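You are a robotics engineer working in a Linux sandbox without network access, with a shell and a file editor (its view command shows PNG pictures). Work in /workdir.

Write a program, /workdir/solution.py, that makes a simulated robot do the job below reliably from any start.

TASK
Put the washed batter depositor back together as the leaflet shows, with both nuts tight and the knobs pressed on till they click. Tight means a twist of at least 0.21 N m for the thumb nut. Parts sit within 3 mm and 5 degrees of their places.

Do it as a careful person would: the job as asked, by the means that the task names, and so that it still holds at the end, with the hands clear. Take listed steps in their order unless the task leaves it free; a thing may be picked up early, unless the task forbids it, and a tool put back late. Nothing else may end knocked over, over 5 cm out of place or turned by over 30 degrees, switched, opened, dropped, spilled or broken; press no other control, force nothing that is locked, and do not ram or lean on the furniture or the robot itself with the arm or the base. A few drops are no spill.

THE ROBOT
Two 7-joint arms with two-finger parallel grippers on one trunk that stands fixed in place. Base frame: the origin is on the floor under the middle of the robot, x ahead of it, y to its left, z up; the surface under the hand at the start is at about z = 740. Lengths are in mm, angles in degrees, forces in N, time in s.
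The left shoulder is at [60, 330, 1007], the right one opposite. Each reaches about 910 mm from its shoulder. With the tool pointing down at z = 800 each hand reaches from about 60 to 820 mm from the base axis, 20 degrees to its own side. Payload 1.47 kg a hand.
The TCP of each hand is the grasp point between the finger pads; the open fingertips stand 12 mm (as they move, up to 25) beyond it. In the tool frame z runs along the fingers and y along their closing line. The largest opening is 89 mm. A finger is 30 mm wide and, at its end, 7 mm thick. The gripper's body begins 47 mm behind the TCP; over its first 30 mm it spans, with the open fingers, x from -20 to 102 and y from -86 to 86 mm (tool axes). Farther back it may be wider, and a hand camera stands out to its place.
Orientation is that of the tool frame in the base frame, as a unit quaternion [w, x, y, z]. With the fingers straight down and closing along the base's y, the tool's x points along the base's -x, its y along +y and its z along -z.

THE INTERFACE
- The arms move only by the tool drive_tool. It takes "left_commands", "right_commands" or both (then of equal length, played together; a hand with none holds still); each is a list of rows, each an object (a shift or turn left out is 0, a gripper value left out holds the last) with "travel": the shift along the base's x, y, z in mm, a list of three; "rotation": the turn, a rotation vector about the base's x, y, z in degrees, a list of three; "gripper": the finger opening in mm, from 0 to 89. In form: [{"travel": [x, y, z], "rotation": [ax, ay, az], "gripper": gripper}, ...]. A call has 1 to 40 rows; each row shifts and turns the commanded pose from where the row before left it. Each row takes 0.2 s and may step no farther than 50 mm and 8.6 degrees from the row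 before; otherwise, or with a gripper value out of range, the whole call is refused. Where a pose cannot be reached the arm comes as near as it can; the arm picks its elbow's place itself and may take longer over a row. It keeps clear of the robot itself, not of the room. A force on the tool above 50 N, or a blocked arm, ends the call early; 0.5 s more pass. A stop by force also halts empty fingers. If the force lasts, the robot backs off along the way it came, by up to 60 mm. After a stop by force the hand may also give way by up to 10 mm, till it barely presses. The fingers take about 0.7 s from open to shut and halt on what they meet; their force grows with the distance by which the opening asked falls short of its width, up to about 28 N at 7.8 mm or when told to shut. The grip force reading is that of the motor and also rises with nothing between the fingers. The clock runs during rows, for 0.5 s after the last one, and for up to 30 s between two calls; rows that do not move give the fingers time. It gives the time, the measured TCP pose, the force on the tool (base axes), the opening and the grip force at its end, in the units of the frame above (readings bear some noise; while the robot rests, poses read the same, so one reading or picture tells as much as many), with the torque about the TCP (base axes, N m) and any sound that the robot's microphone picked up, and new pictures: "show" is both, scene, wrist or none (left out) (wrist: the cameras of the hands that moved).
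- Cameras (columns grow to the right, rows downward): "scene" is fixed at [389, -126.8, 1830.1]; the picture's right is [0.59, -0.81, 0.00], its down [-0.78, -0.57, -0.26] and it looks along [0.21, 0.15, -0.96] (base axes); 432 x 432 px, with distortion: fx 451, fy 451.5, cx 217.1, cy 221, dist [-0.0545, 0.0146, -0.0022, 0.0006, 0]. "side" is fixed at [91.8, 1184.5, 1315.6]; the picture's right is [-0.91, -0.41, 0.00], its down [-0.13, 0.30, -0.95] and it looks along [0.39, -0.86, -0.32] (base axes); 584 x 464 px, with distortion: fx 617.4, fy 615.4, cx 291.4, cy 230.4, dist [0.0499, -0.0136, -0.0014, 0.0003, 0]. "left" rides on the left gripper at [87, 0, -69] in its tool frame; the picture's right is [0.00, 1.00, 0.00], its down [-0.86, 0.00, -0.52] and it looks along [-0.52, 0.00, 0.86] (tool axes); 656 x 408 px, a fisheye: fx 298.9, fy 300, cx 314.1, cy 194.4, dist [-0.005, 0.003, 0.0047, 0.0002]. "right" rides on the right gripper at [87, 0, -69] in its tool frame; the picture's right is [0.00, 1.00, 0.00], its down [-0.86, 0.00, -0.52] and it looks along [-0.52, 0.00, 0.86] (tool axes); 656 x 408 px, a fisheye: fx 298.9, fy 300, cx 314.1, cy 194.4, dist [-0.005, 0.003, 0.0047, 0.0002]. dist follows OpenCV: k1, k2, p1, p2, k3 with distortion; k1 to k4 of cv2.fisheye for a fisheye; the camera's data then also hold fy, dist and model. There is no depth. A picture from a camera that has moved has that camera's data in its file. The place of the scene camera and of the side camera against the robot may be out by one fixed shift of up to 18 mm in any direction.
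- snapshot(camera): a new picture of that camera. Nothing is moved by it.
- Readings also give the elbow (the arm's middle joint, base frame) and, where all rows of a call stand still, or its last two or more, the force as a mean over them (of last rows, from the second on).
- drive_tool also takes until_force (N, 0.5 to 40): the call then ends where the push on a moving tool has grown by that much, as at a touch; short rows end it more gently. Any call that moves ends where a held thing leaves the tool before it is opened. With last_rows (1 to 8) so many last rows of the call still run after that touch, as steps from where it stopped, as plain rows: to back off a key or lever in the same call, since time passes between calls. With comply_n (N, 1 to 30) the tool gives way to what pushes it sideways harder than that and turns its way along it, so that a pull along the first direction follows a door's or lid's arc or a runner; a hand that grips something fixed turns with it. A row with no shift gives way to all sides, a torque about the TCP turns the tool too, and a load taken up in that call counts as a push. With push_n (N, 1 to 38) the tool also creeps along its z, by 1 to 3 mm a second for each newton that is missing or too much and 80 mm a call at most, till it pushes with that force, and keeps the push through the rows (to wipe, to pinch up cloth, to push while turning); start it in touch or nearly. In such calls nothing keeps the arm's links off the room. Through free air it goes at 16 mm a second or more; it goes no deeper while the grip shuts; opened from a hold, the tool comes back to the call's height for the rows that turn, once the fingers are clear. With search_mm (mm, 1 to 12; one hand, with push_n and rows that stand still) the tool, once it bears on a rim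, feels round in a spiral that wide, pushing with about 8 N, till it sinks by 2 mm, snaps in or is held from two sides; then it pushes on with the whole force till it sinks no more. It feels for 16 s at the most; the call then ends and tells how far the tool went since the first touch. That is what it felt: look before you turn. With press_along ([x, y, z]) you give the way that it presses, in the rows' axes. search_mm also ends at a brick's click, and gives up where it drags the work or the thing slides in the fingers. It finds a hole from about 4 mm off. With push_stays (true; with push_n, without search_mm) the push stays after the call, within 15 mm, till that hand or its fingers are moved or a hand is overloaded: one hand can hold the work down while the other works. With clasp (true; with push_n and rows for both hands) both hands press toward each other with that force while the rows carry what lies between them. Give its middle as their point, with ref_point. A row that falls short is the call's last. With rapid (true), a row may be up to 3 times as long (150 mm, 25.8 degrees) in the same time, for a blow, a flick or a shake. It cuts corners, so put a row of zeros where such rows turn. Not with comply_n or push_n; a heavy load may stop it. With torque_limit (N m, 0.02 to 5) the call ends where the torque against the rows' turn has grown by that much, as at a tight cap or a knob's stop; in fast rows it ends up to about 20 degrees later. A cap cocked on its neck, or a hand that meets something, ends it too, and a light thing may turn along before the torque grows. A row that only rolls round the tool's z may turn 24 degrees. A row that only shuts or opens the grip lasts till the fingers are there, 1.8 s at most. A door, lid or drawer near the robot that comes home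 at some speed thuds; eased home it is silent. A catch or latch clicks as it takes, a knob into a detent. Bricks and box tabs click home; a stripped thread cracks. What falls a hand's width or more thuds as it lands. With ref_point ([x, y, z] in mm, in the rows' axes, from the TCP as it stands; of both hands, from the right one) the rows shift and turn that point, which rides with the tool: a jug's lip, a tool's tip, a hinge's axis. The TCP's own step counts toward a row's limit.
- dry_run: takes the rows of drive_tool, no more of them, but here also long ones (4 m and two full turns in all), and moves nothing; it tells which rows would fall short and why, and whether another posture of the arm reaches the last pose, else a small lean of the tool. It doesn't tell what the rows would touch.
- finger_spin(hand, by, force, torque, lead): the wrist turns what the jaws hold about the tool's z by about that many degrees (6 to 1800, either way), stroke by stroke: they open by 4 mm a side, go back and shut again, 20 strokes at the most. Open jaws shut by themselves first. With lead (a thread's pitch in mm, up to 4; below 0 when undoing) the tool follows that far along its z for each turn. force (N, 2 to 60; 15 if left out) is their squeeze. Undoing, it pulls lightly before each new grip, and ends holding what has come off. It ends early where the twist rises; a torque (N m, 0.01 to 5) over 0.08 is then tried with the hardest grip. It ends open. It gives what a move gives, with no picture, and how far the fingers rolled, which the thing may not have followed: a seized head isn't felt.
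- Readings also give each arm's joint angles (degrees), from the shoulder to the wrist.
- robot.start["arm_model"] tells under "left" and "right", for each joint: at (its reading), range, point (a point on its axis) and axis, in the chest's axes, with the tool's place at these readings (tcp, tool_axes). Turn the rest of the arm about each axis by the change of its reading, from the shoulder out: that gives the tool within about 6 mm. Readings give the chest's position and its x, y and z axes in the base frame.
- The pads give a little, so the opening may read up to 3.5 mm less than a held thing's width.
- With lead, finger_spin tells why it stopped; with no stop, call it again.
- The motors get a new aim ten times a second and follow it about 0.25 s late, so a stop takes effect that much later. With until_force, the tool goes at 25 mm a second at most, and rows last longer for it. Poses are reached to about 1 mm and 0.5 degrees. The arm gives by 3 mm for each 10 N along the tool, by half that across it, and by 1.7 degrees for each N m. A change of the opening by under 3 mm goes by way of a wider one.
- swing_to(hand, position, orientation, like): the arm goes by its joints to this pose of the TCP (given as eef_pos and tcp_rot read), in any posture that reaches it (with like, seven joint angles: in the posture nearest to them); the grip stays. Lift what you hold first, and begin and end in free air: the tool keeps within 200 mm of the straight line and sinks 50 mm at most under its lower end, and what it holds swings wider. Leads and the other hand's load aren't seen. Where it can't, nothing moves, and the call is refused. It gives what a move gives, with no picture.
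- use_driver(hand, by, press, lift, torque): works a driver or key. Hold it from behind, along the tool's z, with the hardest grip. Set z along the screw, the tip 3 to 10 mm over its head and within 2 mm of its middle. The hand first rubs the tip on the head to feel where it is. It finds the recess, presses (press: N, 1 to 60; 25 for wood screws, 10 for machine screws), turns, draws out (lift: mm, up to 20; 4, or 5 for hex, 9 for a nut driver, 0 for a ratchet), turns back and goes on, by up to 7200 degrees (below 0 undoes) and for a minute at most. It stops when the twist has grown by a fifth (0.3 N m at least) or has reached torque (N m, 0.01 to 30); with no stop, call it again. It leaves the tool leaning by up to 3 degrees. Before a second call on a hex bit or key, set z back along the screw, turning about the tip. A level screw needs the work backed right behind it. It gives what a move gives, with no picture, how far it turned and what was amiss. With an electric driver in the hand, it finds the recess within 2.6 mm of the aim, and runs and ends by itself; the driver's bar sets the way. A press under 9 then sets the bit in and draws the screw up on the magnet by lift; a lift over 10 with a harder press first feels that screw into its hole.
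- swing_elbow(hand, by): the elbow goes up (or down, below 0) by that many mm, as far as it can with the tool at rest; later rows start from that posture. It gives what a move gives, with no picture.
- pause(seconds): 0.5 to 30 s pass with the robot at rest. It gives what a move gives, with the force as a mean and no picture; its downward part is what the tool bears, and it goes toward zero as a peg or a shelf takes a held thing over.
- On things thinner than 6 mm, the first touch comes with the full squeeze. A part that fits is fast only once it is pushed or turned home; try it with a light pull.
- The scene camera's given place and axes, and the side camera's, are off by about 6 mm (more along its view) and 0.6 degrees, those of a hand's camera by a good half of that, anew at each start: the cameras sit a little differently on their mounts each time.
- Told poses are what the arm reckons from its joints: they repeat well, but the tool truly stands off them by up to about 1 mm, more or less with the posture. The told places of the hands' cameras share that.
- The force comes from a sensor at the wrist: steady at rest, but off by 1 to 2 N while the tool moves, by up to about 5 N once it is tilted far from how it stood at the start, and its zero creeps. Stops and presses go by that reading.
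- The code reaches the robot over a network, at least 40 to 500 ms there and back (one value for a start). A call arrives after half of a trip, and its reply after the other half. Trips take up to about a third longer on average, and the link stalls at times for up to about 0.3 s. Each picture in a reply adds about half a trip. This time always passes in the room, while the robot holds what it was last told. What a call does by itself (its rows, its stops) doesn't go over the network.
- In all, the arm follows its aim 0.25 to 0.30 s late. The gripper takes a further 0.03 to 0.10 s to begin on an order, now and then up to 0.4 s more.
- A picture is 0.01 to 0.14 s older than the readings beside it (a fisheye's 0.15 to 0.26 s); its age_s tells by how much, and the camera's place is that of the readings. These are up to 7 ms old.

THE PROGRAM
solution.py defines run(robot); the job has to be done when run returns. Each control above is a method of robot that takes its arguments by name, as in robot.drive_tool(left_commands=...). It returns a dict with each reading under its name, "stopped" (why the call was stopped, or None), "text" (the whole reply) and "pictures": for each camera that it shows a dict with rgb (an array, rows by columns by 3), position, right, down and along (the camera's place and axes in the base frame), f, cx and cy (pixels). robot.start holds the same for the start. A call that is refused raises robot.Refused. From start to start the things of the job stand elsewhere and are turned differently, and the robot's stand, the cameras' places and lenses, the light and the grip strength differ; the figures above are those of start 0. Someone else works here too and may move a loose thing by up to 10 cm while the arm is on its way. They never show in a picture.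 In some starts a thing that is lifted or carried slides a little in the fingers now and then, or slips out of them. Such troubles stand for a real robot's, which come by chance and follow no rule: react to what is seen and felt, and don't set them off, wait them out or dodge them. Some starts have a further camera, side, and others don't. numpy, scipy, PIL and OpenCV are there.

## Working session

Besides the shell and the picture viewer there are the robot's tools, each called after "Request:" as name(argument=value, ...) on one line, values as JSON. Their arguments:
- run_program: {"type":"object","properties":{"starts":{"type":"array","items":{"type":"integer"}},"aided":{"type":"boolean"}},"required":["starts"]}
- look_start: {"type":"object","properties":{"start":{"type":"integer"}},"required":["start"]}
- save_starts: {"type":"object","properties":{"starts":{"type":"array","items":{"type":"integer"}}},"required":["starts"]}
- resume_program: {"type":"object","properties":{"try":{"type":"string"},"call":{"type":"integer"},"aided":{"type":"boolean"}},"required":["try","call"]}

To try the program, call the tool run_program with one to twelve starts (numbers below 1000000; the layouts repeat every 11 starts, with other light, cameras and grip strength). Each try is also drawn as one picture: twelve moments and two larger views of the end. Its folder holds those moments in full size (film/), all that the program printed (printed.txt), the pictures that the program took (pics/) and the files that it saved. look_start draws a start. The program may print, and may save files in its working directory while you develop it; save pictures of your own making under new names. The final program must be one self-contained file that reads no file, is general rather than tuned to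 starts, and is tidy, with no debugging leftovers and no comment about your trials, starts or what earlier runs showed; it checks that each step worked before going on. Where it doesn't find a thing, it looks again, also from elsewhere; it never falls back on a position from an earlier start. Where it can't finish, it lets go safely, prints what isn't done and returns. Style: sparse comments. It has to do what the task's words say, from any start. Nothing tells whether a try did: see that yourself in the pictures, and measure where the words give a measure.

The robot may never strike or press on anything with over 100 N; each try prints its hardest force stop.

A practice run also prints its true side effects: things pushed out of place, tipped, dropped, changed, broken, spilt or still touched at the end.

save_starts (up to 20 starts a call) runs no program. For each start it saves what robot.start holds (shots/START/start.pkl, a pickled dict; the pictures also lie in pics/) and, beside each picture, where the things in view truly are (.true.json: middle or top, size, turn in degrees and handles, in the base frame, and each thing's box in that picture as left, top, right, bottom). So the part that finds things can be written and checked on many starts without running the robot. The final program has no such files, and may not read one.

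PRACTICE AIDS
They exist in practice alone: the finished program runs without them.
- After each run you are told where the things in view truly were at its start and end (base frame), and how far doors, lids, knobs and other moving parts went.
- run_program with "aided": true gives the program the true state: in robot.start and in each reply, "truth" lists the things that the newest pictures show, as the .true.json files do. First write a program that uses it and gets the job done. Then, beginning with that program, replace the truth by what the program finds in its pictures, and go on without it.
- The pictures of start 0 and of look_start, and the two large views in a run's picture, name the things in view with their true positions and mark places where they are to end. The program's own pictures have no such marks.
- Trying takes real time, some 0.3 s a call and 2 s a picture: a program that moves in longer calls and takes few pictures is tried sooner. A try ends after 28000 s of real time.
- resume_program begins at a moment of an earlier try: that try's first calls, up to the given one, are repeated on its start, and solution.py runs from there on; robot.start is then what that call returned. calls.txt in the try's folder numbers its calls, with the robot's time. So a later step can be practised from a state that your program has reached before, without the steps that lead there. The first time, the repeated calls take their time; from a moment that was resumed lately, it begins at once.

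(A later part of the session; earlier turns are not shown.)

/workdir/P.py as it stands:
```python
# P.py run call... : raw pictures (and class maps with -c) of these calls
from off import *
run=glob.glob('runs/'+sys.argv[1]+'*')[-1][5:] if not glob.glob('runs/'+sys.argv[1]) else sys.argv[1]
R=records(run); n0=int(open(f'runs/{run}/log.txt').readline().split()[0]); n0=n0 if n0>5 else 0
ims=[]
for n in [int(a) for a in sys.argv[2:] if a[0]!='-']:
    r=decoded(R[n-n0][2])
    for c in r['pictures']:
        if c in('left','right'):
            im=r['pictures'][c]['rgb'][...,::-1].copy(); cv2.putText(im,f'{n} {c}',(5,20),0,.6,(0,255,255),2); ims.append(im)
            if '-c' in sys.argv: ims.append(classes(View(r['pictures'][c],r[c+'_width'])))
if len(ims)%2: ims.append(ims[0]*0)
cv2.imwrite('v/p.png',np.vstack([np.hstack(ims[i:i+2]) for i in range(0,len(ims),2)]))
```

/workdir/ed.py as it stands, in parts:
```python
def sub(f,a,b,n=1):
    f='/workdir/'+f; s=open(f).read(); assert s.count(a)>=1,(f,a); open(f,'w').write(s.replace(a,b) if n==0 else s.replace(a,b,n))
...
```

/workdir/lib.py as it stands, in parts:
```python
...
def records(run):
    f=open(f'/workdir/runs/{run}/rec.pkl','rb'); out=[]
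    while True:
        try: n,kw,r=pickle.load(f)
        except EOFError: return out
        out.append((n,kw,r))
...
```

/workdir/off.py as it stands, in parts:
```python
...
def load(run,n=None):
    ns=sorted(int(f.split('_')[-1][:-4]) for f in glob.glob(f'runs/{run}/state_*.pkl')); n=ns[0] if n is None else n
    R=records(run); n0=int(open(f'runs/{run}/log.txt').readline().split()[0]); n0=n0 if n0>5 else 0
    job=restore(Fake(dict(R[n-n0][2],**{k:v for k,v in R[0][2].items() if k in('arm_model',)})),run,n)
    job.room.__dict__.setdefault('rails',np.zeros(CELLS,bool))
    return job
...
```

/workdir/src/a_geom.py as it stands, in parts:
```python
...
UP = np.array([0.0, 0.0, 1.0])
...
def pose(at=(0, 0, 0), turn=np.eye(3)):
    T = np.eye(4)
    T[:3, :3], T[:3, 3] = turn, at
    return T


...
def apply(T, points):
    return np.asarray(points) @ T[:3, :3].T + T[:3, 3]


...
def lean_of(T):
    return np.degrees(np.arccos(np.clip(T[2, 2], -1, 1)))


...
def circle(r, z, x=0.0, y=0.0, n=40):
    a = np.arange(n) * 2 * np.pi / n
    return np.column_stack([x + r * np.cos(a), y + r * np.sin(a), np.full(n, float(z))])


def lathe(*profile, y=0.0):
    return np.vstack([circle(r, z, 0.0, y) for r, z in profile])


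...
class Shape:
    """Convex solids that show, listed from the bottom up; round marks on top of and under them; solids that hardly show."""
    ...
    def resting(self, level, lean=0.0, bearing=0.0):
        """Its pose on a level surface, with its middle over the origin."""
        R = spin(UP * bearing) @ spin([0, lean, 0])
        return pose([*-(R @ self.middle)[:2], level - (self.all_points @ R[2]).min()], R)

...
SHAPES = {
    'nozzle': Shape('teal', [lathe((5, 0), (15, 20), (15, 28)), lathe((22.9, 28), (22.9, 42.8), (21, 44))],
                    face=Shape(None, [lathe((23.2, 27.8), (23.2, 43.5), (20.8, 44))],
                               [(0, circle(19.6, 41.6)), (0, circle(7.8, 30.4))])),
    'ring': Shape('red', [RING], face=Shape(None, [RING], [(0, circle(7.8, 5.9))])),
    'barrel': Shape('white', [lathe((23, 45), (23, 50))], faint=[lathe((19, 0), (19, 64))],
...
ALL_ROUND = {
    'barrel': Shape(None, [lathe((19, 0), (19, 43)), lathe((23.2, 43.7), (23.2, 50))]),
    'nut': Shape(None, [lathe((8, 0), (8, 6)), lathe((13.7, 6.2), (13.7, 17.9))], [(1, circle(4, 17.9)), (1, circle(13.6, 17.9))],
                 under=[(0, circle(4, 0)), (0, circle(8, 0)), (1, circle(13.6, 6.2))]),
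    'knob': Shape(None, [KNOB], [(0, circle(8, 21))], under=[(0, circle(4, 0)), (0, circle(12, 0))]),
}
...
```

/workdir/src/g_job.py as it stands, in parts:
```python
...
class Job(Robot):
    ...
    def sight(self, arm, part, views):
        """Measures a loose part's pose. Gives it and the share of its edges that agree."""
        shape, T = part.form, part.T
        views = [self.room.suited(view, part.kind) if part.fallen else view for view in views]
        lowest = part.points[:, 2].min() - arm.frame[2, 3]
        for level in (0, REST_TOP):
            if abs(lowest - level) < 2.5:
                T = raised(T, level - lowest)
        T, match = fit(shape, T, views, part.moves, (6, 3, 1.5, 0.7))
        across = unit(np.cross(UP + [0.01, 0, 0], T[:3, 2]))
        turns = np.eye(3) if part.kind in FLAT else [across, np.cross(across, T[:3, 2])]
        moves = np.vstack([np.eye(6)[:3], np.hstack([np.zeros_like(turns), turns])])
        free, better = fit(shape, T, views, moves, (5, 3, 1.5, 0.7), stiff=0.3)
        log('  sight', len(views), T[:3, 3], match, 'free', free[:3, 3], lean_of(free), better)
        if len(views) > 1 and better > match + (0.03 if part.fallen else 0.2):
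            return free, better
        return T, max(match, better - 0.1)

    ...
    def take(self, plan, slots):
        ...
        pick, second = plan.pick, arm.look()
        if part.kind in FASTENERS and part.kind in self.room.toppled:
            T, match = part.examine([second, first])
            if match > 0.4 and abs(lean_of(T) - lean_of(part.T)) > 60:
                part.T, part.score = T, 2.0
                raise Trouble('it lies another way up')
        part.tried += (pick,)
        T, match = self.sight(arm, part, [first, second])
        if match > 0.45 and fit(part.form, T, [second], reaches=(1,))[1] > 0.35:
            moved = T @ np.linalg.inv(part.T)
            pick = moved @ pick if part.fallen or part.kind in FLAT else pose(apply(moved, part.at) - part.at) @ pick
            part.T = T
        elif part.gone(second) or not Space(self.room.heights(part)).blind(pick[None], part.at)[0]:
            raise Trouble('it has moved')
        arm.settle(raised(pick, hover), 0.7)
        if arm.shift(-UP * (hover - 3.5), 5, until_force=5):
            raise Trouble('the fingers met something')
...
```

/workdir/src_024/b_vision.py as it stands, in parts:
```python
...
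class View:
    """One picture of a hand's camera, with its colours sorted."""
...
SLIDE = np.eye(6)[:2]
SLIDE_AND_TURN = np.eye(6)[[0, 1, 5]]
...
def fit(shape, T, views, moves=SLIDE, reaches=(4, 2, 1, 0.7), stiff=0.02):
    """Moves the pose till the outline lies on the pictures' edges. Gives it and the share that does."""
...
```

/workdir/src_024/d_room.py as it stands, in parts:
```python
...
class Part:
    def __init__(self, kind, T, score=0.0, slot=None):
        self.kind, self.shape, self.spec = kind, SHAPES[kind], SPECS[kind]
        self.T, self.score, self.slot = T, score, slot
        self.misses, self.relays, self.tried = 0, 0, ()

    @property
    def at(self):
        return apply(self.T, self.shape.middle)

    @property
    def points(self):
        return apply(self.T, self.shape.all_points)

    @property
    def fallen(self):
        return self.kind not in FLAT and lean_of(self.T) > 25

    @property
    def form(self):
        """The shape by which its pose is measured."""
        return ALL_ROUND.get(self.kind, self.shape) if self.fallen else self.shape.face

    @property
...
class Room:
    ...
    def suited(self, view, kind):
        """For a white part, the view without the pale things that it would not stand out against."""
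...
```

```bash
cd /workdir && cat > x3.py <<'E'
from off import *
cases=pickle.load(open('/tmp/barrels.pkl','rb'))
for c in cases:
    vs=[]
    for d in c['views']:
        w=View.__new__(View); w.__dict__.update(d); vs.append(w)
    c['views']=vs
COL=lathe((23.2,43.7),(23.2,50))
forms={'A':ALL_ROUND['barrel'],
 'B':Shape(None,[COL],[(0,circle(19,50))],under=[(0,circle(19,43.7))]),
 'C':Shape(None,[COL]),
 'W':SHAPES['barrel'],
 'W2':Shape('white',[COL]),
 }
B=SHAPES['barrel']
if __name__=='__main__':
  for c in cases:
    t=c['truth']
    if t and t['tilt']>30:
        ax=c['at']-t['centre']; 
    else: ax=c['at']-c['foot']
    if not c['aided']: ax=c['at']-c['foot']
    b=np.degrees(np.arctan2(ax[1],ax[0])); ax=c['at']-c['foot']; b=np.degrees(np.arctan2(ax[1],ax[0]))
    T0=pose(c['at']*[1,1,0])@B.resting(c['level'],85,b)
    out=[]
    for k,f in forms.items():
        T,m=fit(f,T0,c['views'],SLIDE_AND_TURN,(6,3,1.5,0.7),0.05)
        e=np.linalg.norm((apply(T,UP*32)-t['centre'])[:2]) if t else np.nan
        out.append(f'{k} {m:.2f}/{e:3.1f}')
    print(c['run'][2:3]+c['run'][-2:],c['call'],len(c['views']),t['tilt'] if t else ('F' if c['aided'] else '?'),*out)
E
python3 x3.py
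```

```text
023 403 1 F A 0.20/nan B 0.35/nan C 0.35/nan W 0.41/nan W2 0.24/nan
023 408 2 F A 0.21/nan B 0.35/nan C 0.35/nan W 0.22/nan W2 0.28/nan
023 414 1 F A 0.21/nan B 0.46/nan C 0.46/nan W 0.49/nan W2 0.51/nan
023 419 2 F A 0.34/nan B 0.35/nan C 0.35/nan W 0.17/nan W2 0.50/nan
246 469 1 ? A 0.10/nan B 0.13/nan C 0.11/nan W 0.08/nan W2 0.08/nan
246 493 1 ? A 0.14/nan B 0.20/nan C 0.20/nan W 0.10/nan W2 0.08/nan
246 512 1 ? A 0.19/nan B 0.18/nan C 0.25/nan W 0.04/nan W2 0.04/nan
248 450 1 ? A 0.43/nan B 0.64/nan C 0.64/nan W 0.69/nan W2 0.65/nan
248 452 2 ? A 0.44/nan B 0.58/nan C 0.58/nan W 0.66/nan W2 0.66/nan
248 459 1 ? A 0.46/nan B 0.57/nan C 0.57/nan W 0.72/nan W2 0.68/nan
248 461 2 ? A 0.50/nan B 0.57/nan C 0.57/nan W 0.69/nan W2 0.69/nan
252 452 1 ? A 0.75/nan B 0.61/nan C 0.78/nan W 0.48/nan W2 0.50/nan
252 454 2 ? A 0.74/nan B 0.57/nan C 0.75/nan W 0.35/nan W2 0.43/nan
356 399 1 84 A 0.68/0.5 B 0.55/0.6 C 0.73/0.5 W 0.74/0.8 W2 0.83/0.2
356 401 2 84 A 0.64/0.6 B 0.55/0.4 C 0.74/0.5 W 0.67/0.7 W2 0.77/0.3
356 419 1 86 A 0.70/1.7 B 0.51/1.6 C 0.59/1.7 W 0.84/0.9 W2 0.84/1.4
356 421 2 86 A 0.60/2.0 B 0.48/1.7 C 0.54/2.1 W 0.72/1.1 W2 0.67/1.6
365 416 1 84 A 0.53/1.5 B 0.36/2.0 C 0.69/1.3 W 0.55/1.3 W2 0.43/0.4
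365 418 2 84 A 0.63/1.3 B 0.38/1.4 C 0.67/1.1 W 0.49/1.2 W2 0.41/0.8
365 432 1 84 A 0.64/1.7 B 0.38/2.0 C 0.68/1.6 W 0.57/0.8 W2 0.42/0.6
365 437 2 84 A 0.52/1.6 B 0.50/1.5 C 0.57/1.5 W 0.62/0.5 W2 0.55/1.0
365 458 1 104 A 0.46/2.9 B 0.21/7.6 C 0.21/7.6 W 0.35/11.7 W2 0.29/11.3
365 505 1 F A 0.21/nan B 0.13/nan C 0.23/nan W 0.21/nan W2 0.23/nan
365 520 1 F A 0.20/nan B 0.23/nan C 0.28/nan W 0.16/nan W2 0.15/nan
365 535 1 F A 0.25/nan B 0.12/nan C 0.19/nan W 0.12/nan W2 0.13/nan
365 554 1 F A 0.27/nan B 0.25/nan C 0.35/nan W 0.21/nan W2 0.19/nan
365 573 1 F A 0.19/nan B 0.17/nan C 0.28/nan W 0.15/nan W2 0.16/nan
365 592 1 F A 0.18/nan B 0.25/nan C 0.34/nan W 0.20/nan W2 0.20/nan
365 612 1 F A 0.22/nan B 0.21/nan C 0.27/nan W 0.18/nan W2 0.18/nan
365 631 1 F A 0.22/nan B 0.21/nan C 0.30/nan W 0.17/nan W2 0.22/nan
365 650 1 F A 0.22/nan B 0.23/nan C 0.27/nan W 0.15/nan W2 0.19/nan
467 407 1 84 A 0.30/0.6 B 0.32/0.9 C 0.53/1.2 W 0.50/0.4 W2 0.55/0.7
467 421 1 84 A 0.32/1.9 B 0.26/1.3 C 0.52/0.9 W 0.54/0.9 W2 0.58/0.5
467 501 1 84 A 0.28/1.1 B 0.35/3.5 C 0.53/0.9 W 0.56/0.2 W2 0.44/0.1
467 515 1 84 A 0.45/2.5 B 0.31/1.2 C 0.54/1.0 W 0.52/0.1 W2 0.51/0.6
467 517 2 84 A 0.30/0.9 B 0.27/2.0 C 0.52/0.9 W 0.50/0.2 W2 0.52/0.4
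467 537 1 F A 0.33/nan B 0.17/nan C 0.19/nan W 0.20/nan W2 0.13/nan
467 621 1 84 A 0.39/0.8 B 0.42/0.6 C 0.42/0.6 W 0.81/0.6 W2 0.76/0.3
467 624 2 84 A 0.40/0.9 B 0.36/0.6 C 0.36/0.6 W 0.64/0.6 W2 0.60/0.4
467 644 1 85 A 0.49/2.5 B 0.56/2.6 C 0.56/2.6 W 0.74/1.6 W2 0.67/2.4
467 646 2 85 A 0.46/2.5 B 0.54/2.7 C 0.54/2.7 W 0.70/1.6 W2 0.68/2.3
467 840 1 F A 0.18/nan B 0.17/nan C 0.19/nan W 0.21/nan W2 0.20/nan
467 852 1 F A 0.11/nan B 0.16/nan C 0.28/nan W 0.19/nan W2 0.19/nan
467 873 1 F A 0.54/nan B 0.77/nan C 0.77/nan W 0.69/nan W2 0.63/nan
467 885 1 F A 0.18/nan B 0.17/nan C 0.28/nan W 0.17/nan W2 0.16/nan
467 897 1 F A 0.17/nan B 0.16/nan C 0.17/nan W 0.15/nan W2 0.13/nan
467 905 1 F A 0.27/nan B 0.20/nan C 0.32/nan W 0.21/nan W2 0.20/nan
468 369 1 84 A 0.55/1.8 B 0.58/1.6 C 0.58/1.6 W 0.79/2.2 W2 0.65/1.5
468 372 2 84 A 0.44/1.2 B 0.63/1.3 C 0.63/1.3 W 0.70/2.0 W2 0.53/1.2
468 391 1 84 A 0.34/5.9 B 0.28/6.4 C 0.25/11.7 W 0.71/1.1 W2 0.86/0.5
468 394 2 84 A 0.77/0.2 B 0.66/0.7 C 0.85/0.4 W 0.71/1.0 W2 0.85/0.4
469 399 1 1 A 0.46/12.0 B 0.49/12.2 C 0.49/12.2 W 0.26/15.1 W2 0.26/15.8
469 422 1 84 A 0.87/0.6 B 0.66/0.4 C 0.89/0.5 W 0.46/0.8 W2 0.81/0.5
469 424 2 84 A 0.77/0.7 B 0.59/0.5 C 0.82/0.7 W 0.45/1.1 W2 0.73/0.6
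469 481 1 F A 0.25/nan B 0.21/nan C 0.23/nan W 0.17/nan W2 0.14/nan
469 486 2 F A 0.22/nan B 0.16/nan C 0.16/nan W 0.13/nan W2 0.11/nan
469 500 1 F A 0.20/nan B 0.39/nan C 0.39/nan W 0.36/nan W2 0.38/nan
469 503 2 F A 0.23/nan B 0.35/nan C 0.35/nan W 0.29/nan W2 0.24/nan
469 518 1 F A 0.28/nan B 0.28/nan C 0.32/nan W 0.17/nan W2 0.18/nan
469 533 1 F A 0.23/nan B 0.22/nan C 0.20/nan W 0.19/nan W2 0.17/nan
469 548 1 F A 0.24/nan B 0.21/nan C 0.24/nan W 0.16/nan W2 0.18/nan
469 563 1 F A 0.14/nan B 0.18/nan C 0.20/nan W 0.19/nan W2 0.15/nan
469 578 1 F A 0.20/nan B 0.18/nan C 0.23/nan W 0.18/nan W2 0.19/nan
469 593 1 F A 0.32/nan B 0.16/nan C 0.28/nan W 0.14/nan W2 0.17/nan
470 354 1 92 A 0.32/2.6 B 0.38/2.4 C 0.35/2.7 W 0.45/2.2 W2 0.40/3.2
470 356 2 92 A 0.31/2.1 B 0.33/2.7 C 0.28/3.0 W 0.25/2.0 W2 0.31/3.0
470 377 1 84 A 0.84/1.6 B 0.63/1.0 C 0.83/1.4 W 0.68/0.4 W2 0.80/1.2
470 381 2 84 A 0.80/1.6 B 0.61/1.0 C 0.74/1.4 W 0.62/0.7 W2 0.69/1.3
478 378 1 84 A 0.31/2.2 B 0.33/4.8 C 0.50/0.5 W 0.50/1.4 W2 0.46/1.2
478 382 2 84 A 0.24/1.7 B 0.21/4.2 C 0.50/0.3 W 0.44/1.2 W2 0.41/0.9
478 395 1 84 A 0.82/1.5 B 0.69/1.0 C 0.89/1.3 W 0.72/0.6 W2 0.88/1.3
478 399 2 84 A 0.43/1.6 B 0.52/1.6 C 0.64/1.6 W 0.55/1.2 W2 0.54/1.8
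478 495 1 84 A 0.30/2.3 B 0.34/4.9 C 0.53/0.6 W 0.51/1.5 W2 0.45/1.3
478 508 1 84 A 0.28/2.6 B 0.29/2.3 C 0.51/0.3 W 0.50/1.1 W2 0.46/1.0
478 513 2 84 A 0.33/2.5 B 0.29/5.4 C 0.51/0.2 W 0.46/1.1 W2 0.49/0.9
478 591 1 84 A 0.49/0.3 B 0.29/4.7 C 0.54/0.3 W 0.54/0.9 W2 0.53/0.9
478 594 2 84 A 0.33/1.6 B 0.32/5.6 C 0.56/0.4 W 0.46/1.6 W2 0.52/1.1
478 609 1 F A 0.18/nan B 0.27/nan C 0.27/nan W 0.04/nan W2 0.02/nan
478 695 1 84 A 0.54/0.7 B 0.60/1.3 C 0.60/1.3 W 0.67/0.3 W2 0.71/1.0
478 698 2 84 A 0.49/0.7 B 0.58/1.3 C 0.58/1.3 W 0.71/0.3 W2 0.65/1.0
478 716 1 84 A 0.73/1.7 B 0.29/1.0 C 0.77/1.6 W 0.33/2.0 W2 0.35/0.2
478 718 2 84 A 0.60/1.5 B 0.39/0.9 C 0.69/1.5 W 0.35/2.2 W2 0.34/0.9
```

```bash
cd /workdir && cat > x4.py <<'E'
from x3 import *
for c in cases:
    t=c['truth']
    if not (t and t['tilt']>30): continue
    ax=c['at']-c['foot']; b=np.degrees(np.arctan2(ax[1],ax[0]))
    T0=pose(c['at']*[1,1,0])@B.resting(c['level'],85,b); p=Part('barrel',T0)
    out=[]
    for k in ('A','C','W'):
        T,m=fit(forms[k],T0,c['views'],p.moves,(6,3,1.5,0.7),0.1)
        e=np.linalg.norm((apply(T,UP*32)-t['centre'])[:2])
        out.append(f'{k} {m:.2f}/{e:3.1f}/{lean_of(T)-t["tilt"]:3.0f}')
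    T,m=fit(forms['W'],T0,c['views'],p.moves,(6,3),0.1)
    T,m=fit(forms['C'],T,c['views'],p.moves,(2,1,0.7),0.1)
    out.append(f'WC {m:.2f}/{np.linalg.norm((apply(T,UP*32)-t["centre"])[:2]):3.1f}/{lean_of(T)-t["tilt"]:3.0f}')
    print(c['run'][2:3]+c['run'][-2:],c['call'],len(c['views']),t['tilt'],*out)
E
python3 x4.py
```

```text
356 399 1 84 A 0.79/0.2/  2 C 0.86/0.2/  2 W 0.82/0.5/ -0 WC 0.85/0.2/  2
356 401 2 84 A 0.68/0.2/  2 C 0.81/0.1/  3 W 0.75/0.3/ -1 WC 0.81/0.2/  3
356 419 1 86 A 0.77/1.3/  0 C 0.82/1.6/  1 W 0.87/0.9/ -2 WC 0.82/1.6/  1
356 421 2 86 A 0.64/1.6/ -0 C 0.60/1.8/  2 W 0.67/1.1/ -2 WC 0.61/1.8/  2
365 416 1 84 A 0.57/1.1/  2 C 0.70/0.5/  5 W 0.57/1.2/  2 WC 0.67/0.5/  5
365 418 2 84 A 0.66/1.2/  1 C 0.49/2.1/ 13 W 0.51/1.3/  3 WC 0.65/0.4/  6
365 432 1 84 A 0.62/0.9/  5 C 0.47/1.6/ 10 W 0.58/0.8/  1 WC 0.80/1.0/  5
365 437 2 84 A 0.54/1.4/  1 C 0.59/1.6/  0 W 0.60/0.5/  1 WC 0.60/1.6/  1
365 458 1 104 A 0.40/2.6/-21 C 0.48/8.1/-22 W 0.35/11.9/-18 WC 0.39/12.4/-18
467 407 1 84 A 0.41/0.9/ -5 C 0.56/1.5/ -5 W 0.67/0.9/ -3 WC 0.58/1.5/ -5
467 421 1 84 A 0.43/1.1/ -6 C 0.56/1.7/ -6 W 0.66/1.3/ -2 WC 0.57/1.7/ -6
467 501 1 84 A 0.39/1.4/ -6 C 0.58/1.9/ -6 W 0.71/0.9/ -2 WC 0.61/1.9/ -6
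467 515 1 84 A 0.37/1.1/ -5 C 0.53/1.9/ -6 W 0.78/0.8/ -2 WC 0.50/1.6/ -5
467 517 2 84 A 0.35/1.3/ -6 C 0.47/2.0/ -6 W 0.69/0.9/ -2 WC 0.46/1.9/ -6
467 621 1 84 A 0.37/0.0/ -2 C 0.65/0.6/  2 W 0.88/0.6/  0 WC 0.77/0.3/ -2
467 624 2 84 A 0.43/0.6/ -1 C 0.51/0.5/ -1 W 0.62/0.6/  1 WC 0.50/0.8/ -3
467 644 1 85 A 0.51/1.5/  3 C 0.64/1.8/  3 W 0.73/1.7/ -1 WC 0.65/1.8/  3
467 646 2 85 A 0.55/1.4/  4 C 0.73/1.6/  4 W 0.47/2.8/ -4 WC 0.60/3.4/ -2
468 369 1 84 A 0.63/1.8/  1 C 0.58/1.6/  1 W 0.73/1.9/  4 WC 0.65/1.3/  4
468 372 2 84 A 0.47/1.3/  1 C 0.58/1.3/  2 W 0.45/1.3/  5 WC 0.63/1.0/  3
468 391 1 84 A 0.37/5.5/ -1 C 0.28/7.2/  8 W 0.86/1.1/ -0 WC 0.94/0.5/  2
468 394 2 84 A 0.76/0.4/  2 C 0.63/2.2/  8 W 0.84/1.0/ -1 WC 0.91/0.4/  2
469 422 1 84 A 0.87/0.6/  1 C 0.68/1.7/  7 W 0.73/0.3/ -1 WC 0.90/0.4/  1
469 424 2 84 A 0.76/0.9/  1 C 0.83/0.8/  1 W 0.62/0.3/ -2 WC 0.83/0.7/  1
470 354 1 92 A 0.46/2.6/ -2 C 0.59/2.6/ -2 W 0.49/1.7/ -5 WC 0.59/2.5/ -2
470 356 2 92 A 0.56/1.4/  2 C 0.63/2.5/ -2 W 0.51/1.8/ -4 WC 0.63/2.5/ -2
470 377 1 84 A 0.82/1.8/  1 C 0.84/1.3/  2 W 0.82/0.7/ -1 WC 0.83/1.3/  2
470 381 2 84 A 0.76/1.9/  0 C 0.73/1.4/  2 W 0.69/1.0/ -1 WC 0.73/1.3/  2
478 378 1 84 A 0.47/3.5/ -6 C 0.48/3.8/ -7 W 0.78/2.3/ -2 WC 0.58/3.2/ -6
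478 382 2 84 A 0.28/1.6/  1 C 0.41/3.2/ -6 W 0.64/2.2/ -2 WC 0.43/3.1/ -6
478 395 1 84 A 0.83/1.5/  1 C 0.91/1.3/  2 W 0.88/0.7/ -1 WC 0.91/1.3/  2
478 399 2 84 A 0.55/1.6/  1 C 0.68/1.4/  2 W 0.70/0.8/ -0 WC 0.54/1.8/  1
478 495 1 84 A 0.40/3.3/ -6 C 0.56/3.3/ -6 W 0.77/2.4/ -2 WC 0.57/3.3/ -6
478 508 1 84 A 0.40/2.7/ -6 C 0.58/3.0/ -6 W 0.74/2.2/ -2 WC 0.56/3.0/ -6
478 513 2 84 A 0.36/2.4/ -0 C 0.40/4.2/ -9 W 0.58/2.0/ -2 WC 0.47/2.8/ -6
478 591 1 84 A 0.45/0.3/  2 C 0.50/3.9/ -8 W 0.65/3.2/ -4 WC 0.52/3.9/ -8
478 594 2 84 A 0.33/1.4/  4 C 0.42/4.2/ -8 W 0.53/3.5/ -4 WC 0.42/4.2/ -8
478 695 1 84 A 0.67/0.9/  2 C 0.88/1.0/  2 W 0.45/2.5/ -4 WC 0.58/3.1/ -3
478 698 2 84 A 0.53/0.7/  1 C 0.58/1.3/  1 W 0.67/0.4/  4 WC 0.47/0.9/  1
478 716 1 84 A 0.74/1.7/  1 C 0.60/2.0/  9 W 0.52/2.6/  4 WC 0.65/1.5/  9
478 718 2 84 A 0.57/1.7/  1 C 0.62/1.5/  9 W 0.45/2.4/  6 WC 0.62/1.3/  9
```

```bash
cd /workdir && cat ed.py; python3 - <<'E'
from ed import *
sub('src/d_room.py','''    @property
    def form(self):
        """The shape by which its pose is measured."""
        return ALL_ROUND.get(self.kind, self.shape) if self.fallen else self.shape.face
''','''    @property
    def form(self):
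        """The shape by which its pose is measured."""
        return ALL_ROUND.get(self.kind, self.shape) if self.fallen else self.shape.face

    def locate(self, T, views, moves, reaches, stiff):
        """Its pose and match. From some sides the glass of a lying barrel hardly shows, and its collar has to do."""
        forms = [self.form] + [self.shape] * (self.kind == 'barrel' and self.fallen)
        return max((fit(form, T, views, moves, reaches, stiff) for form in forms), key=lambda f: f[1])
''')
sub('src/g_job.py','''        shape, T = part.form, part.T
        views = [self.room.suited(view, part.kind) if part.fallen else view for view in views]
        lowest = part.points[:, 2].min() - arm.frame[2, 3]
''','''        views = [self.room.suited(view, part.kind) if part.fallen else view for view in views]
        T, lowest = part.T, part.points[:, 2].min() - arm.frame[2, 3]
''')
sub('src/g_job.py','''T, match = fit(shape, T, views, part.moves, (6, 3, 1.5, 0.7))''','''T, match = part.locate(T, views, part.moves, (6, 3, 1.5, 0.7), 0.1 if part.fallen else 0.02)''')
sub('src/g_job.py','''free, better = fit(shape, T, views, moves, (5, 3, 1.5, 0.7), stiff=0.3)''','''free, better = part.locate(T, views, moves, (5, 3, 1.5, 0.7), 0.3)''')
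sub('src/g_job.py','''fit(part.form, T, [second], reaches=(1,))[1] > 0.35''','''part.locate(T, [second], SLIDE, (1,), 0.02)[1] > 0.35''')
E
./B 024_start66 745 900 190 | head -40; ./C 024_start66 750 768 | cut -c1-170
```

```text
def sub(f,a,b,n=1):
    f='/workdir/'+f; s=open(f).read(); assert s.count(a)>=1,(f,a); open(f,'w').write(s.replace(a,b) if n==0 else s.replace(a,b,n))
def between(f,a,b,new):
    f='/workdir/'+f; s=open(f).read(); i=s.index(a); j=s.index(b,i+1) if b else len(s); open(f,'w').write(s[:i]+new+s[j:])
748 sight 1 [521.5 -61.06 739.81] 0.99 free [521.58 -61.69 738.79] 1.71 1.0
748 plan knob [521.5 -61.06 750.51] 0 right 4.6 [90. 6.] 35 -62.0 [-0.01 6. ] 0 
750 sight 2 [521.67 -61.17 739.81] 0.98 free [521.63 -61.75 739.23] 2.21 0.99
753 grip knob 24.1 27.5 [ 0.43 -0.38 0.09]
754 in hand [-0.48 -0.05 0.04] -0.52 1.0
757 DROP knob 4
757 TROUBLE it slipped from the fingers
765 in slot knob [-0.7 0.29 -3.39] 0.11 0.0
765 in slot knob [-1.03 0.38 -2.91] 0.06 0.0
765 in slot knob [-1.02 0.2 -2.21] 0.25 0.0
765 seek knob [606.8 -48.4] [(([469.32, 96.72, 750.51]), 0, (1.77)), (([ 503.63, -137.25, 750.51]), 0, 1.3)]
767 in slot knob [ 0.16 -0.11 12.62] 0.11 0.0
767 in slot knob [0.01 0.03 8.27] 0.06 0.0
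767 in slot knob [0. 0. 0.] 0.0 0.0
767 seek knob [590. -90.] [(([469.32, 96.72, 750.51]), 0, (1.77)), (([ 503.41, -137.28, 750.51]), 0, 1.3)]
774 in slot knob [ 0.3 -0.04 9.86] 0.06 0.0
774 in slot knob [-0.54 0.09 -2.94] 0.03 0.0
774 in slot knob [-0.78 0.03 -3.59] 0.08 0.0
774 seek knob [590. 100.] [(([ 503.5 , -136.88, 750.27]), 0, (1.72)), (([468.95, 97.28, 750.51]), 0, 1.3)]
779 in slot knob [-0.04 -0.12 4. ] 0.06 0.0
779 in slot knob [-0.02 -0.08 11.63] 0.14 0.0
779 in slot knob [ 0.14 -0.15 -2.71] 0.47 0.0
779 seek knob [790. -90.] [(([ 503.5 , -136.88, 750.27]), 0, (1.72)), (([468.95, 97.28, 750.51]), 0, 1.3)]
784 in slot knob [0.22 0.05 3.97] 0.12 0.0
784 in slot knob [0. 0. 0.] 0.0 0.0
784 in slot knob [0. 0. 0.] 0.0 0.0
784 seek knob [400. -90.] [(([ 504.35, -136.56, 750.51]), 0, 1.3), (([468.95, 97.28, 750.51]), 0, 1.3)]
789 in slot knob [-0.28 -0.41 -5.97] 0.23 0.0
789 in slot knob [ 0.22 -0.09 15.64] 0.35 0.0
789 in slot knob [0.03 0.07 1.36] 0.1 0.0
789 seek knob [ 590. -280.] [(([ 503.63, -136.41, 750.51]), 0, (1.89)), (([468.95, 97.28, 750.51]), 0, 1.3)]
794 in slot knob [ 0.09 -0.21 4.94] 0.14 0.0
794 in slot knob [0. 0. 0.] 0.0 0.0
794 in slot knob [-0.46 -0.15 7.16] 0.22 0.0
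794 seek knob [790. 100.] [(([ 503.63, -136.41, 750.51]), 0, (1.89)), (([468.95, 97.28, 750.51]), 0, 1.3)]
799 in slot knob [0. 0. 0.] 0.0 0.0
799 in slot knob [0. 0. 0.] 0.0 0.0
799 in slot knob [-0.01 -0.02 -0.25] 0.1 0.0
799 seek knob [400. 100.] [(([ 503.63, -136.41, 750.51]), 0, (1.89)), (([469.8 , 96.69, 750.51]), 0, 1.3)]
801 in slot knob [0.18 0.1 8.05] 0.34 0.0
750     drive r 2 {'show': 'wrist'} [521.5, -57.6, 798.7] F [0.5, -0.7, -0.7] w 35.3 0.1 E -226  
750   sight 2 [521.67 -61.17 739.81] 0.98 free [521.63 -61.75 739.23] 2.21 0.99
751     drive r 6 {'until_force': 5} [521.2, -56.8, 771.7] F [0.6, -0.5, -0.4] w 35.3 0.0 E -219  
752     drive r 2  [522.1, -57.8, 768.7] F [0.6, -0.7, -0.5] w 35.3 0.0 E -217  
753     drive r 1  [522.1, -57.8, 768.8] F [0.2, -0.8, -0.3] w 24.1 27.5 E -217  
753   grip knob 24.1 27.5 [ 0.43 -0.38  0.09]
754     drive r 2 {'show': 'wrist'} [522.1, -57.8, 768.8] F [0.1, -0.6, -0.3] w 24.1 28.0 E -217  
754   in hand [-0.48 -0.05  0.04] -0.52 1.0
755     drive r 4 {'until_force': 15} [521.3, -57.8, 799.0] F [0.7, -0.7, -0.7] w 24.1 27.2 E -226  
756     drive r 4  [522.3, -57.6, 825.9] F [0.3, -0.7, -0.5] w 24.1 27.9 E -235  
757 DROP knob 4
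757     drive r 9  [606.8, -48.4, 952.9] F [0.4, -0.9, -0.3] w 14.7 0.1 E -220 INJECTED: the held thing left the tool ['heard: thud']
757 TROUBLE it slipped from the fingers
758     pause r 0 {'seconds': 2} [606.7, -48.4, 952.9] F [0.3, -0.9, -0.1] w 14.7 0.0 E -220  
759     drive r 1  [606.8, -48.5, 952.9] F [0.4, -1.0, -0.1] w 22.8 0.0 E -220  
760     drive r 1 {'until_force': 15} [607.8, -48.8, 962.6] F [0.3, -0.4, -0.3] w 22.8 0.1 E -221  
761     drive r 2 {'show': 'wrist'} [607.7, -48.8, 962.6] F [0.5, -0.5, -0.3] w 22.8 0.0 E -221  
762     drive r 6  [570.6, -66.9, 962.6] F [0.1, -0.8, -0.6] w 22.8 0.0 E -288  
763     drive r 1  [570.9, -66.9, 962.9] F [-0.1, -0.6, -0.3] w 88.9 0.2 E -288  
764     drive r 3  [571.0, -67.1, 974.8] F [0.1, -0.6, -0.6] w 88.9 0.0 E -295  
765     drive r 2 {'show': 'wrist'} [571.0, -67.1, 974.6] F [0.3, -0.9, -0.6] w 88.9 0.1 E -293  
765   in slot knob [-0.7   0.29 -3.39] 0.11 0.0
765   in slot knob [-1.03  0.38 -2.91] 0.06 0.0
765   in slot knob [-1.02  0.2  -2.21] 0.25 0.0
765   seek knob [606.8 -48.4] [(array([469.32,  96.72, 750.51]), 0, np.float64(1.77)), (array([ 503.63, -137.25,  750.51]), 0, 1.3)]
766     drive r 4  [553.2, -106.1, 974.4] F [-0.1, -0.8, -0.6] w 88.9 0.1 E -325  
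767     drive r 2 {'show': 'wrist'} [553.3, -105.9, 974.5] F [0.1, -0.7, -0.5] w 88.9 0.0 E -324  
767   in slot knob [ 0.16 -0.11 12.62] 0.11 0.0
767   in slot knob [0.01 0.03 8.27] 0.06 0.0
767   in slot knob [0. 0. 0.] 0.0 0.0
767   seek knob [590. -90.] [(array([469.32,  96.72, 750.51]), 0, np.float64(1.77)), (array([ 503.41, -137.28,  750.51]), 0, 1.3)]
768     drive r 8  [480.4, -330.6, 975.1] F [0.5, -0.5, -0.8] w 88.9 0.2 E -371  
```

```bash
cd /workdir && python3 P.py 024_start66 761 765 774 779; python3 - <<'E'
from off import *
R=records('024_start66')
for i in (761,765,774,779,794):
    print(i,[(t['centre'],t['tilt']) for t in R[i][2]['truth'] if t['name']=='knob'])
E
ls runs/024_start66 | grep -v state_ ; ls runs/024_start66/film
```

```text
761 [([504.0, -138.0, 750.0], 0), ([469.0, 96.0, 750.0], 0)]
765 [([504.0, -138.0, 750.0], 0), ([469.0, 96.0, 750.0], 0)]
774 [([504.0, -138.0, 750.0], 0), ([469.0, 96.0, 750.0], 0)]
779 [([504.0, -138.0, 750.0], 0), ([469.0, 96.0, 750.0], 0)]
794 [([504.0, -138.0, 750.0], 0), ([469.0, 96.0, 750.0], 0)]
calls.txt
film
film.png
log.txt
pics
printed.txt
rec.pkl
solution.py
views_65.pkl
00_0s.png
01_45s.png
02_125s.png
03_248s.png
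04_391s.png
05_743s.png
06_923s.png
07_1347s.png
08_1661s.png
09_2043s.png
10_2789s.png
11_3003s.png
```

View /workdir/v/p.png

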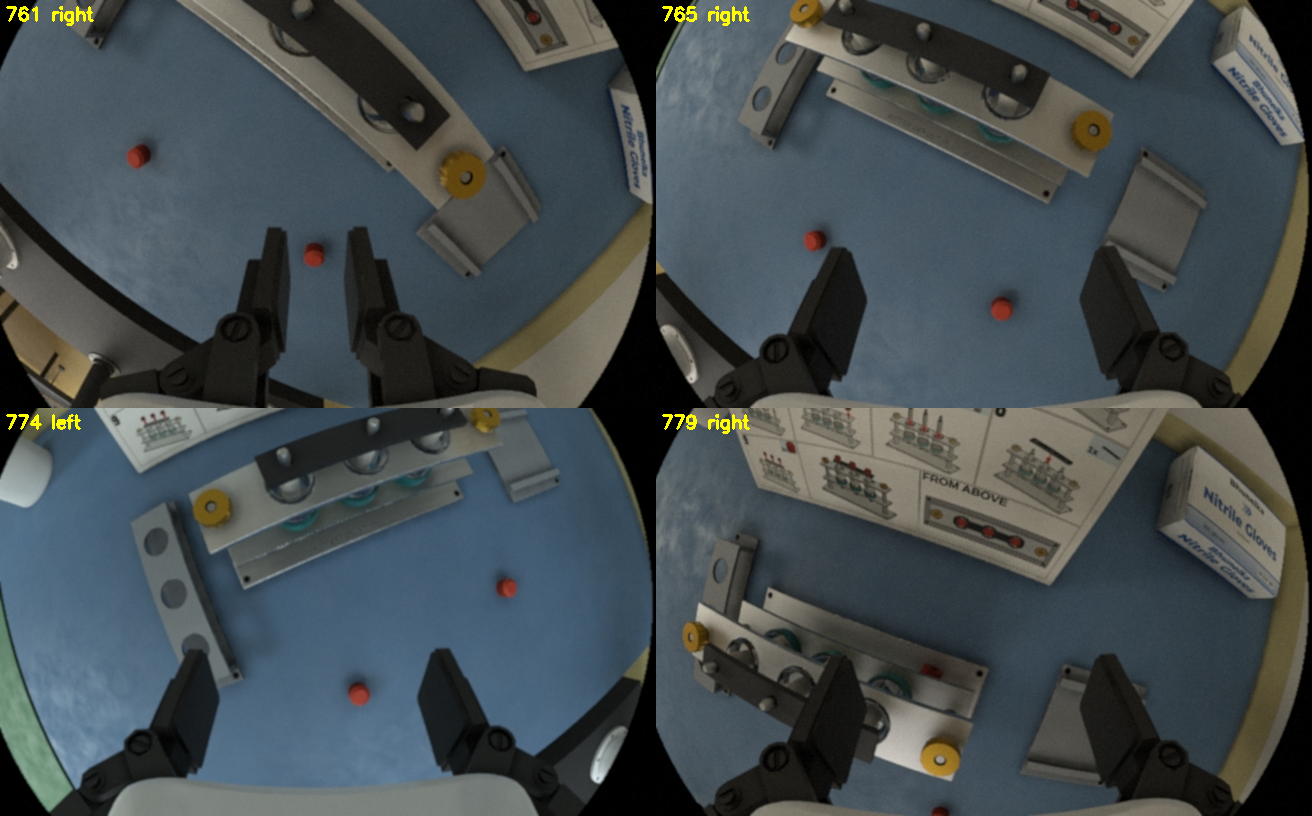

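```bash
cd /workdir && cat w30.py | head -30; python3 w30.py 2>&1 | tail -50 | cut -c1-170
```

```text
from off import *
import os,re
for d in sorted(glob.glob('runs/0[12]*')):
    run=os.path.basename(d)
    if not os.path.exists(d+'/log.txt'): continue
    L=open(d+'/log.txt').read().split('\n'); out=[]; carries=sum(' grip ' in l for l in L)
    for i,l in enumerate(L):
        if ('left the tool' in l and 'INJECTED' not in l and 'drive' in l) :
            g=[k for k in range(i) if '  grip ' in L[k]]
            if not g: continue
            g=g[-1]; kind=L[g].split()[2]; calls=[x for x in L[g:i+1] if ' drive ' in x]
            if any('DROP' in x for x in L[g:i+1]): continue
            P=[np.array(eval(re.search(r'\[[-\d., ]+\]',x).group())) for x in calls]
            rows=int(l.split()[3]); row=re.search(r'in row (\d+)',l)
            dist=sum(np.linalg.norm(a-b) for a,b in zip(P,P[1:]))
            out.append(f'{kind}@{P[-1].round().astype(int).tolist()} c{len(calls)} r{row and row.group(1)}/{rows} d{dist:.0f}'.replace(', ',','))
    if out: print(run,carries,'; '.join(out))
016_start1 20 nut@[440,75,804] c3 r1/2 d150
016_start4 8 barrel@[737,314,1001] c2 r6/6 d153
019_start2 23 nut@[676,-51,938] c13 r7/7 d2678; nut@[680,-50,949] c2 r4/4 d40; nut@[675,-44,924] c5 r2/5 d19; nut@[679,-50,948] c2 r4/4 d40; nut@[678,-51,962] c4 r3/3 d52
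020_start23 15 nozzle@[713,326,978] c4 r11/24 d370; ring@[568,62,864] c4 r16/26 d241; barrel@[703,97,918] c4 r12/14 d283
020_start30 24 nut@[591,-102,934] c4 r13/18 d365
021_start34 27 barrel@[499,447,844] c3 r10/40 d177; knob@[541,-7,855] c4 r1/16 d89
021_start41 21 nut@[502,-9,804] c4 r24/24 d336
021_start43 21 nut@[563,-38,874] c4 r1/8 d105; nut@[565,-38,800] c3 r1/5 d31; piston@[574,84,985] c3 r33/38 d464
022_start45 33 nut@[496,60,792] c4 r10/18 d218
022_start46 12 barrel@[699,383,847] c2 r4/4 d30
022_start47 14 nut@[774,-135,838] c4 r1/23 d74; ring@[561,-144,846] c4 r24/30 d314
022_start50 25 bar@[577,-361,788] c3 r8/37 d130
023_start56 35 barrel@[480,301,900] c3 r25/38 d317; nut@[608,221,924] c4 r32/37 d243; nut@[468,96,791] c3 r11/26 d204; nut@[472,130,785] c3 r9/21 d110; piston@[472,317,85
023_start59 28 nut@[489,20,800] c3 r17/17 d69
023_start60 35 piston@[510,148,910] c3 r30/40 d438; piston@[533,259,928] c3 r25/33 d288; knob@[459,147,797] c3 r3/18 d40; knob@[573,122,916] c4 r10/17 d234
023_start62 31 nut@[611,-7,802] c2 r4/4 d29; nut@[610,-6,803] c2 r4/4 d30; plate@[558,86,907] c3 r9/11 d160; nut@[434,310,801] c3 r1/17 d30; nut@[522,61,817] c3 r3/4 d48
023_start63 14 plate@[679,-139,921] c4 r5/16 d158
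023_start65 15 plate@[659,-78,926] c4 r1/26 d94; plate@[621,-112,904] c4 r5/25 d107
024_start66 30 ring@[515,30,796] c3 r21/30 d276; piston@[648,80,993] c3 r17/18 d263; piston@[653,-32,992] c3 r19/20 d307
024_start67 16 plate@[655,-6,939] c4 r9/9 d220
024_start71 15 ring@[615,220,888] c4 r16/22 d292
024_start72 28 plate@[546,-181,914] c5 r9/11 d240
024_start78 24 piston@[573,157,878] c3 r5/9 d89
```

```bash
cd /workdir && cat > x5.py <<'E'
from off import *
import os
for d in sorted(glob.glob('runs/02[0134]*')):
    run=os.path.basename(d); R=records(run); seen={}
    for i,(n,kw,r) in enumerate(R):
        if isinstance(r,dict) and r.get('pictures'):
            for t in r.get('truth',[]):
                if t['name']=='barrel' and t['tilt']>4 and t['centre'][2]>770 and np.linalg.norm(np.array(t['centre'])-r['left_eef_pos'])>70 and np.linalg.norm(np.array(t['centre'])-r['right_eef_pos'])>70:
                    seen.setdefault((tuple(np.int32(t['centre'])),t['tilt']),[]).append(i)
    for k,v in seen.items():
        if len(v)>1: print(run,list(map(int,k[0])),k[1],v[:6],len(v))
E
python3 x5.py
```

```text
024_start69 [669, -117, 852] 31 [371, 375, 377, 378, 381, 383] 68
```

```bash
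cd /workdir && python3 - <<'E'
from off import *
for run,lo in (('023_start65',400),('024_start67',600),('023_start63',380),('024_start69',360)):
    R=records(run); seen={}
    for i,(n,kw,r) in enumerate(R):
        if i>lo and isinstance(r,dict) and r.get('pictures'):
            for t in r.get('truth',[]):
                if t['name'] in('barrel','clamp plate'): seen.setdefault((t['name'][:3],*map(int,t['centre']),t['tilt']),[]).append(i)
    print(run,[(k,v[0],v[-1]) for k,v in seen.items() if len(v)>2])
E
python3 P.py 024_start69 371 375 377 383
```

```text
023_start65 [(('bar', 678, 131, 847, 0), 403, 658), (('bar', 678, 69, 847, 0), 403, 658), (('bar', 558, 62, 762, 84), 403, 437), (('cla', 409, 60, 744, 0), 403, 658), (('bar', 426, 57, 766, 104), 451, 658)]
024_start67 [(('bar', 678, 58, 847, 0), 605, 909), (('bar', 679, 120, 847, 0), 605, 909), (('bar', 809, 164, 762, 84), 605, 624), (('cla', 678, -142, 760, 0), 605, 702), (('bar', 438, 58, 761, 85), 639, 646), (('bar', 421, 0, 772, 0), 661, 673), (('bar', 679, 181, 847, 0), 685, 909), (('cla', 684, -137, 760, 0), 709, 732), (('cla', 678, 120, 869, 0), 739, 909)]
023_start63 [(('bar', 677, 70, 847, 0), 381, 757), (('bar', 677, 133, 847, 0), 381, 757), (('cla', 677, -197, 760, 0), 381, 405), (('bar', 678, 9, 847, 0), 396, 757), (('cla', 676, -134, 753, 20), 416, 757)]
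024_start69 [(('bar', 678, -192, 847, 0), 364, 603), (('bar', 678, -68, 847, 1), 371, 603), (('bar', 669, -117, 852, 31), 371, 603), (('bar', 451, -51, 762, 84), 371, 424), (('cla', 766, -167, 748, 9), 371, 603), (('bar', 531, -100, 772, 0), 438, 445)]
```

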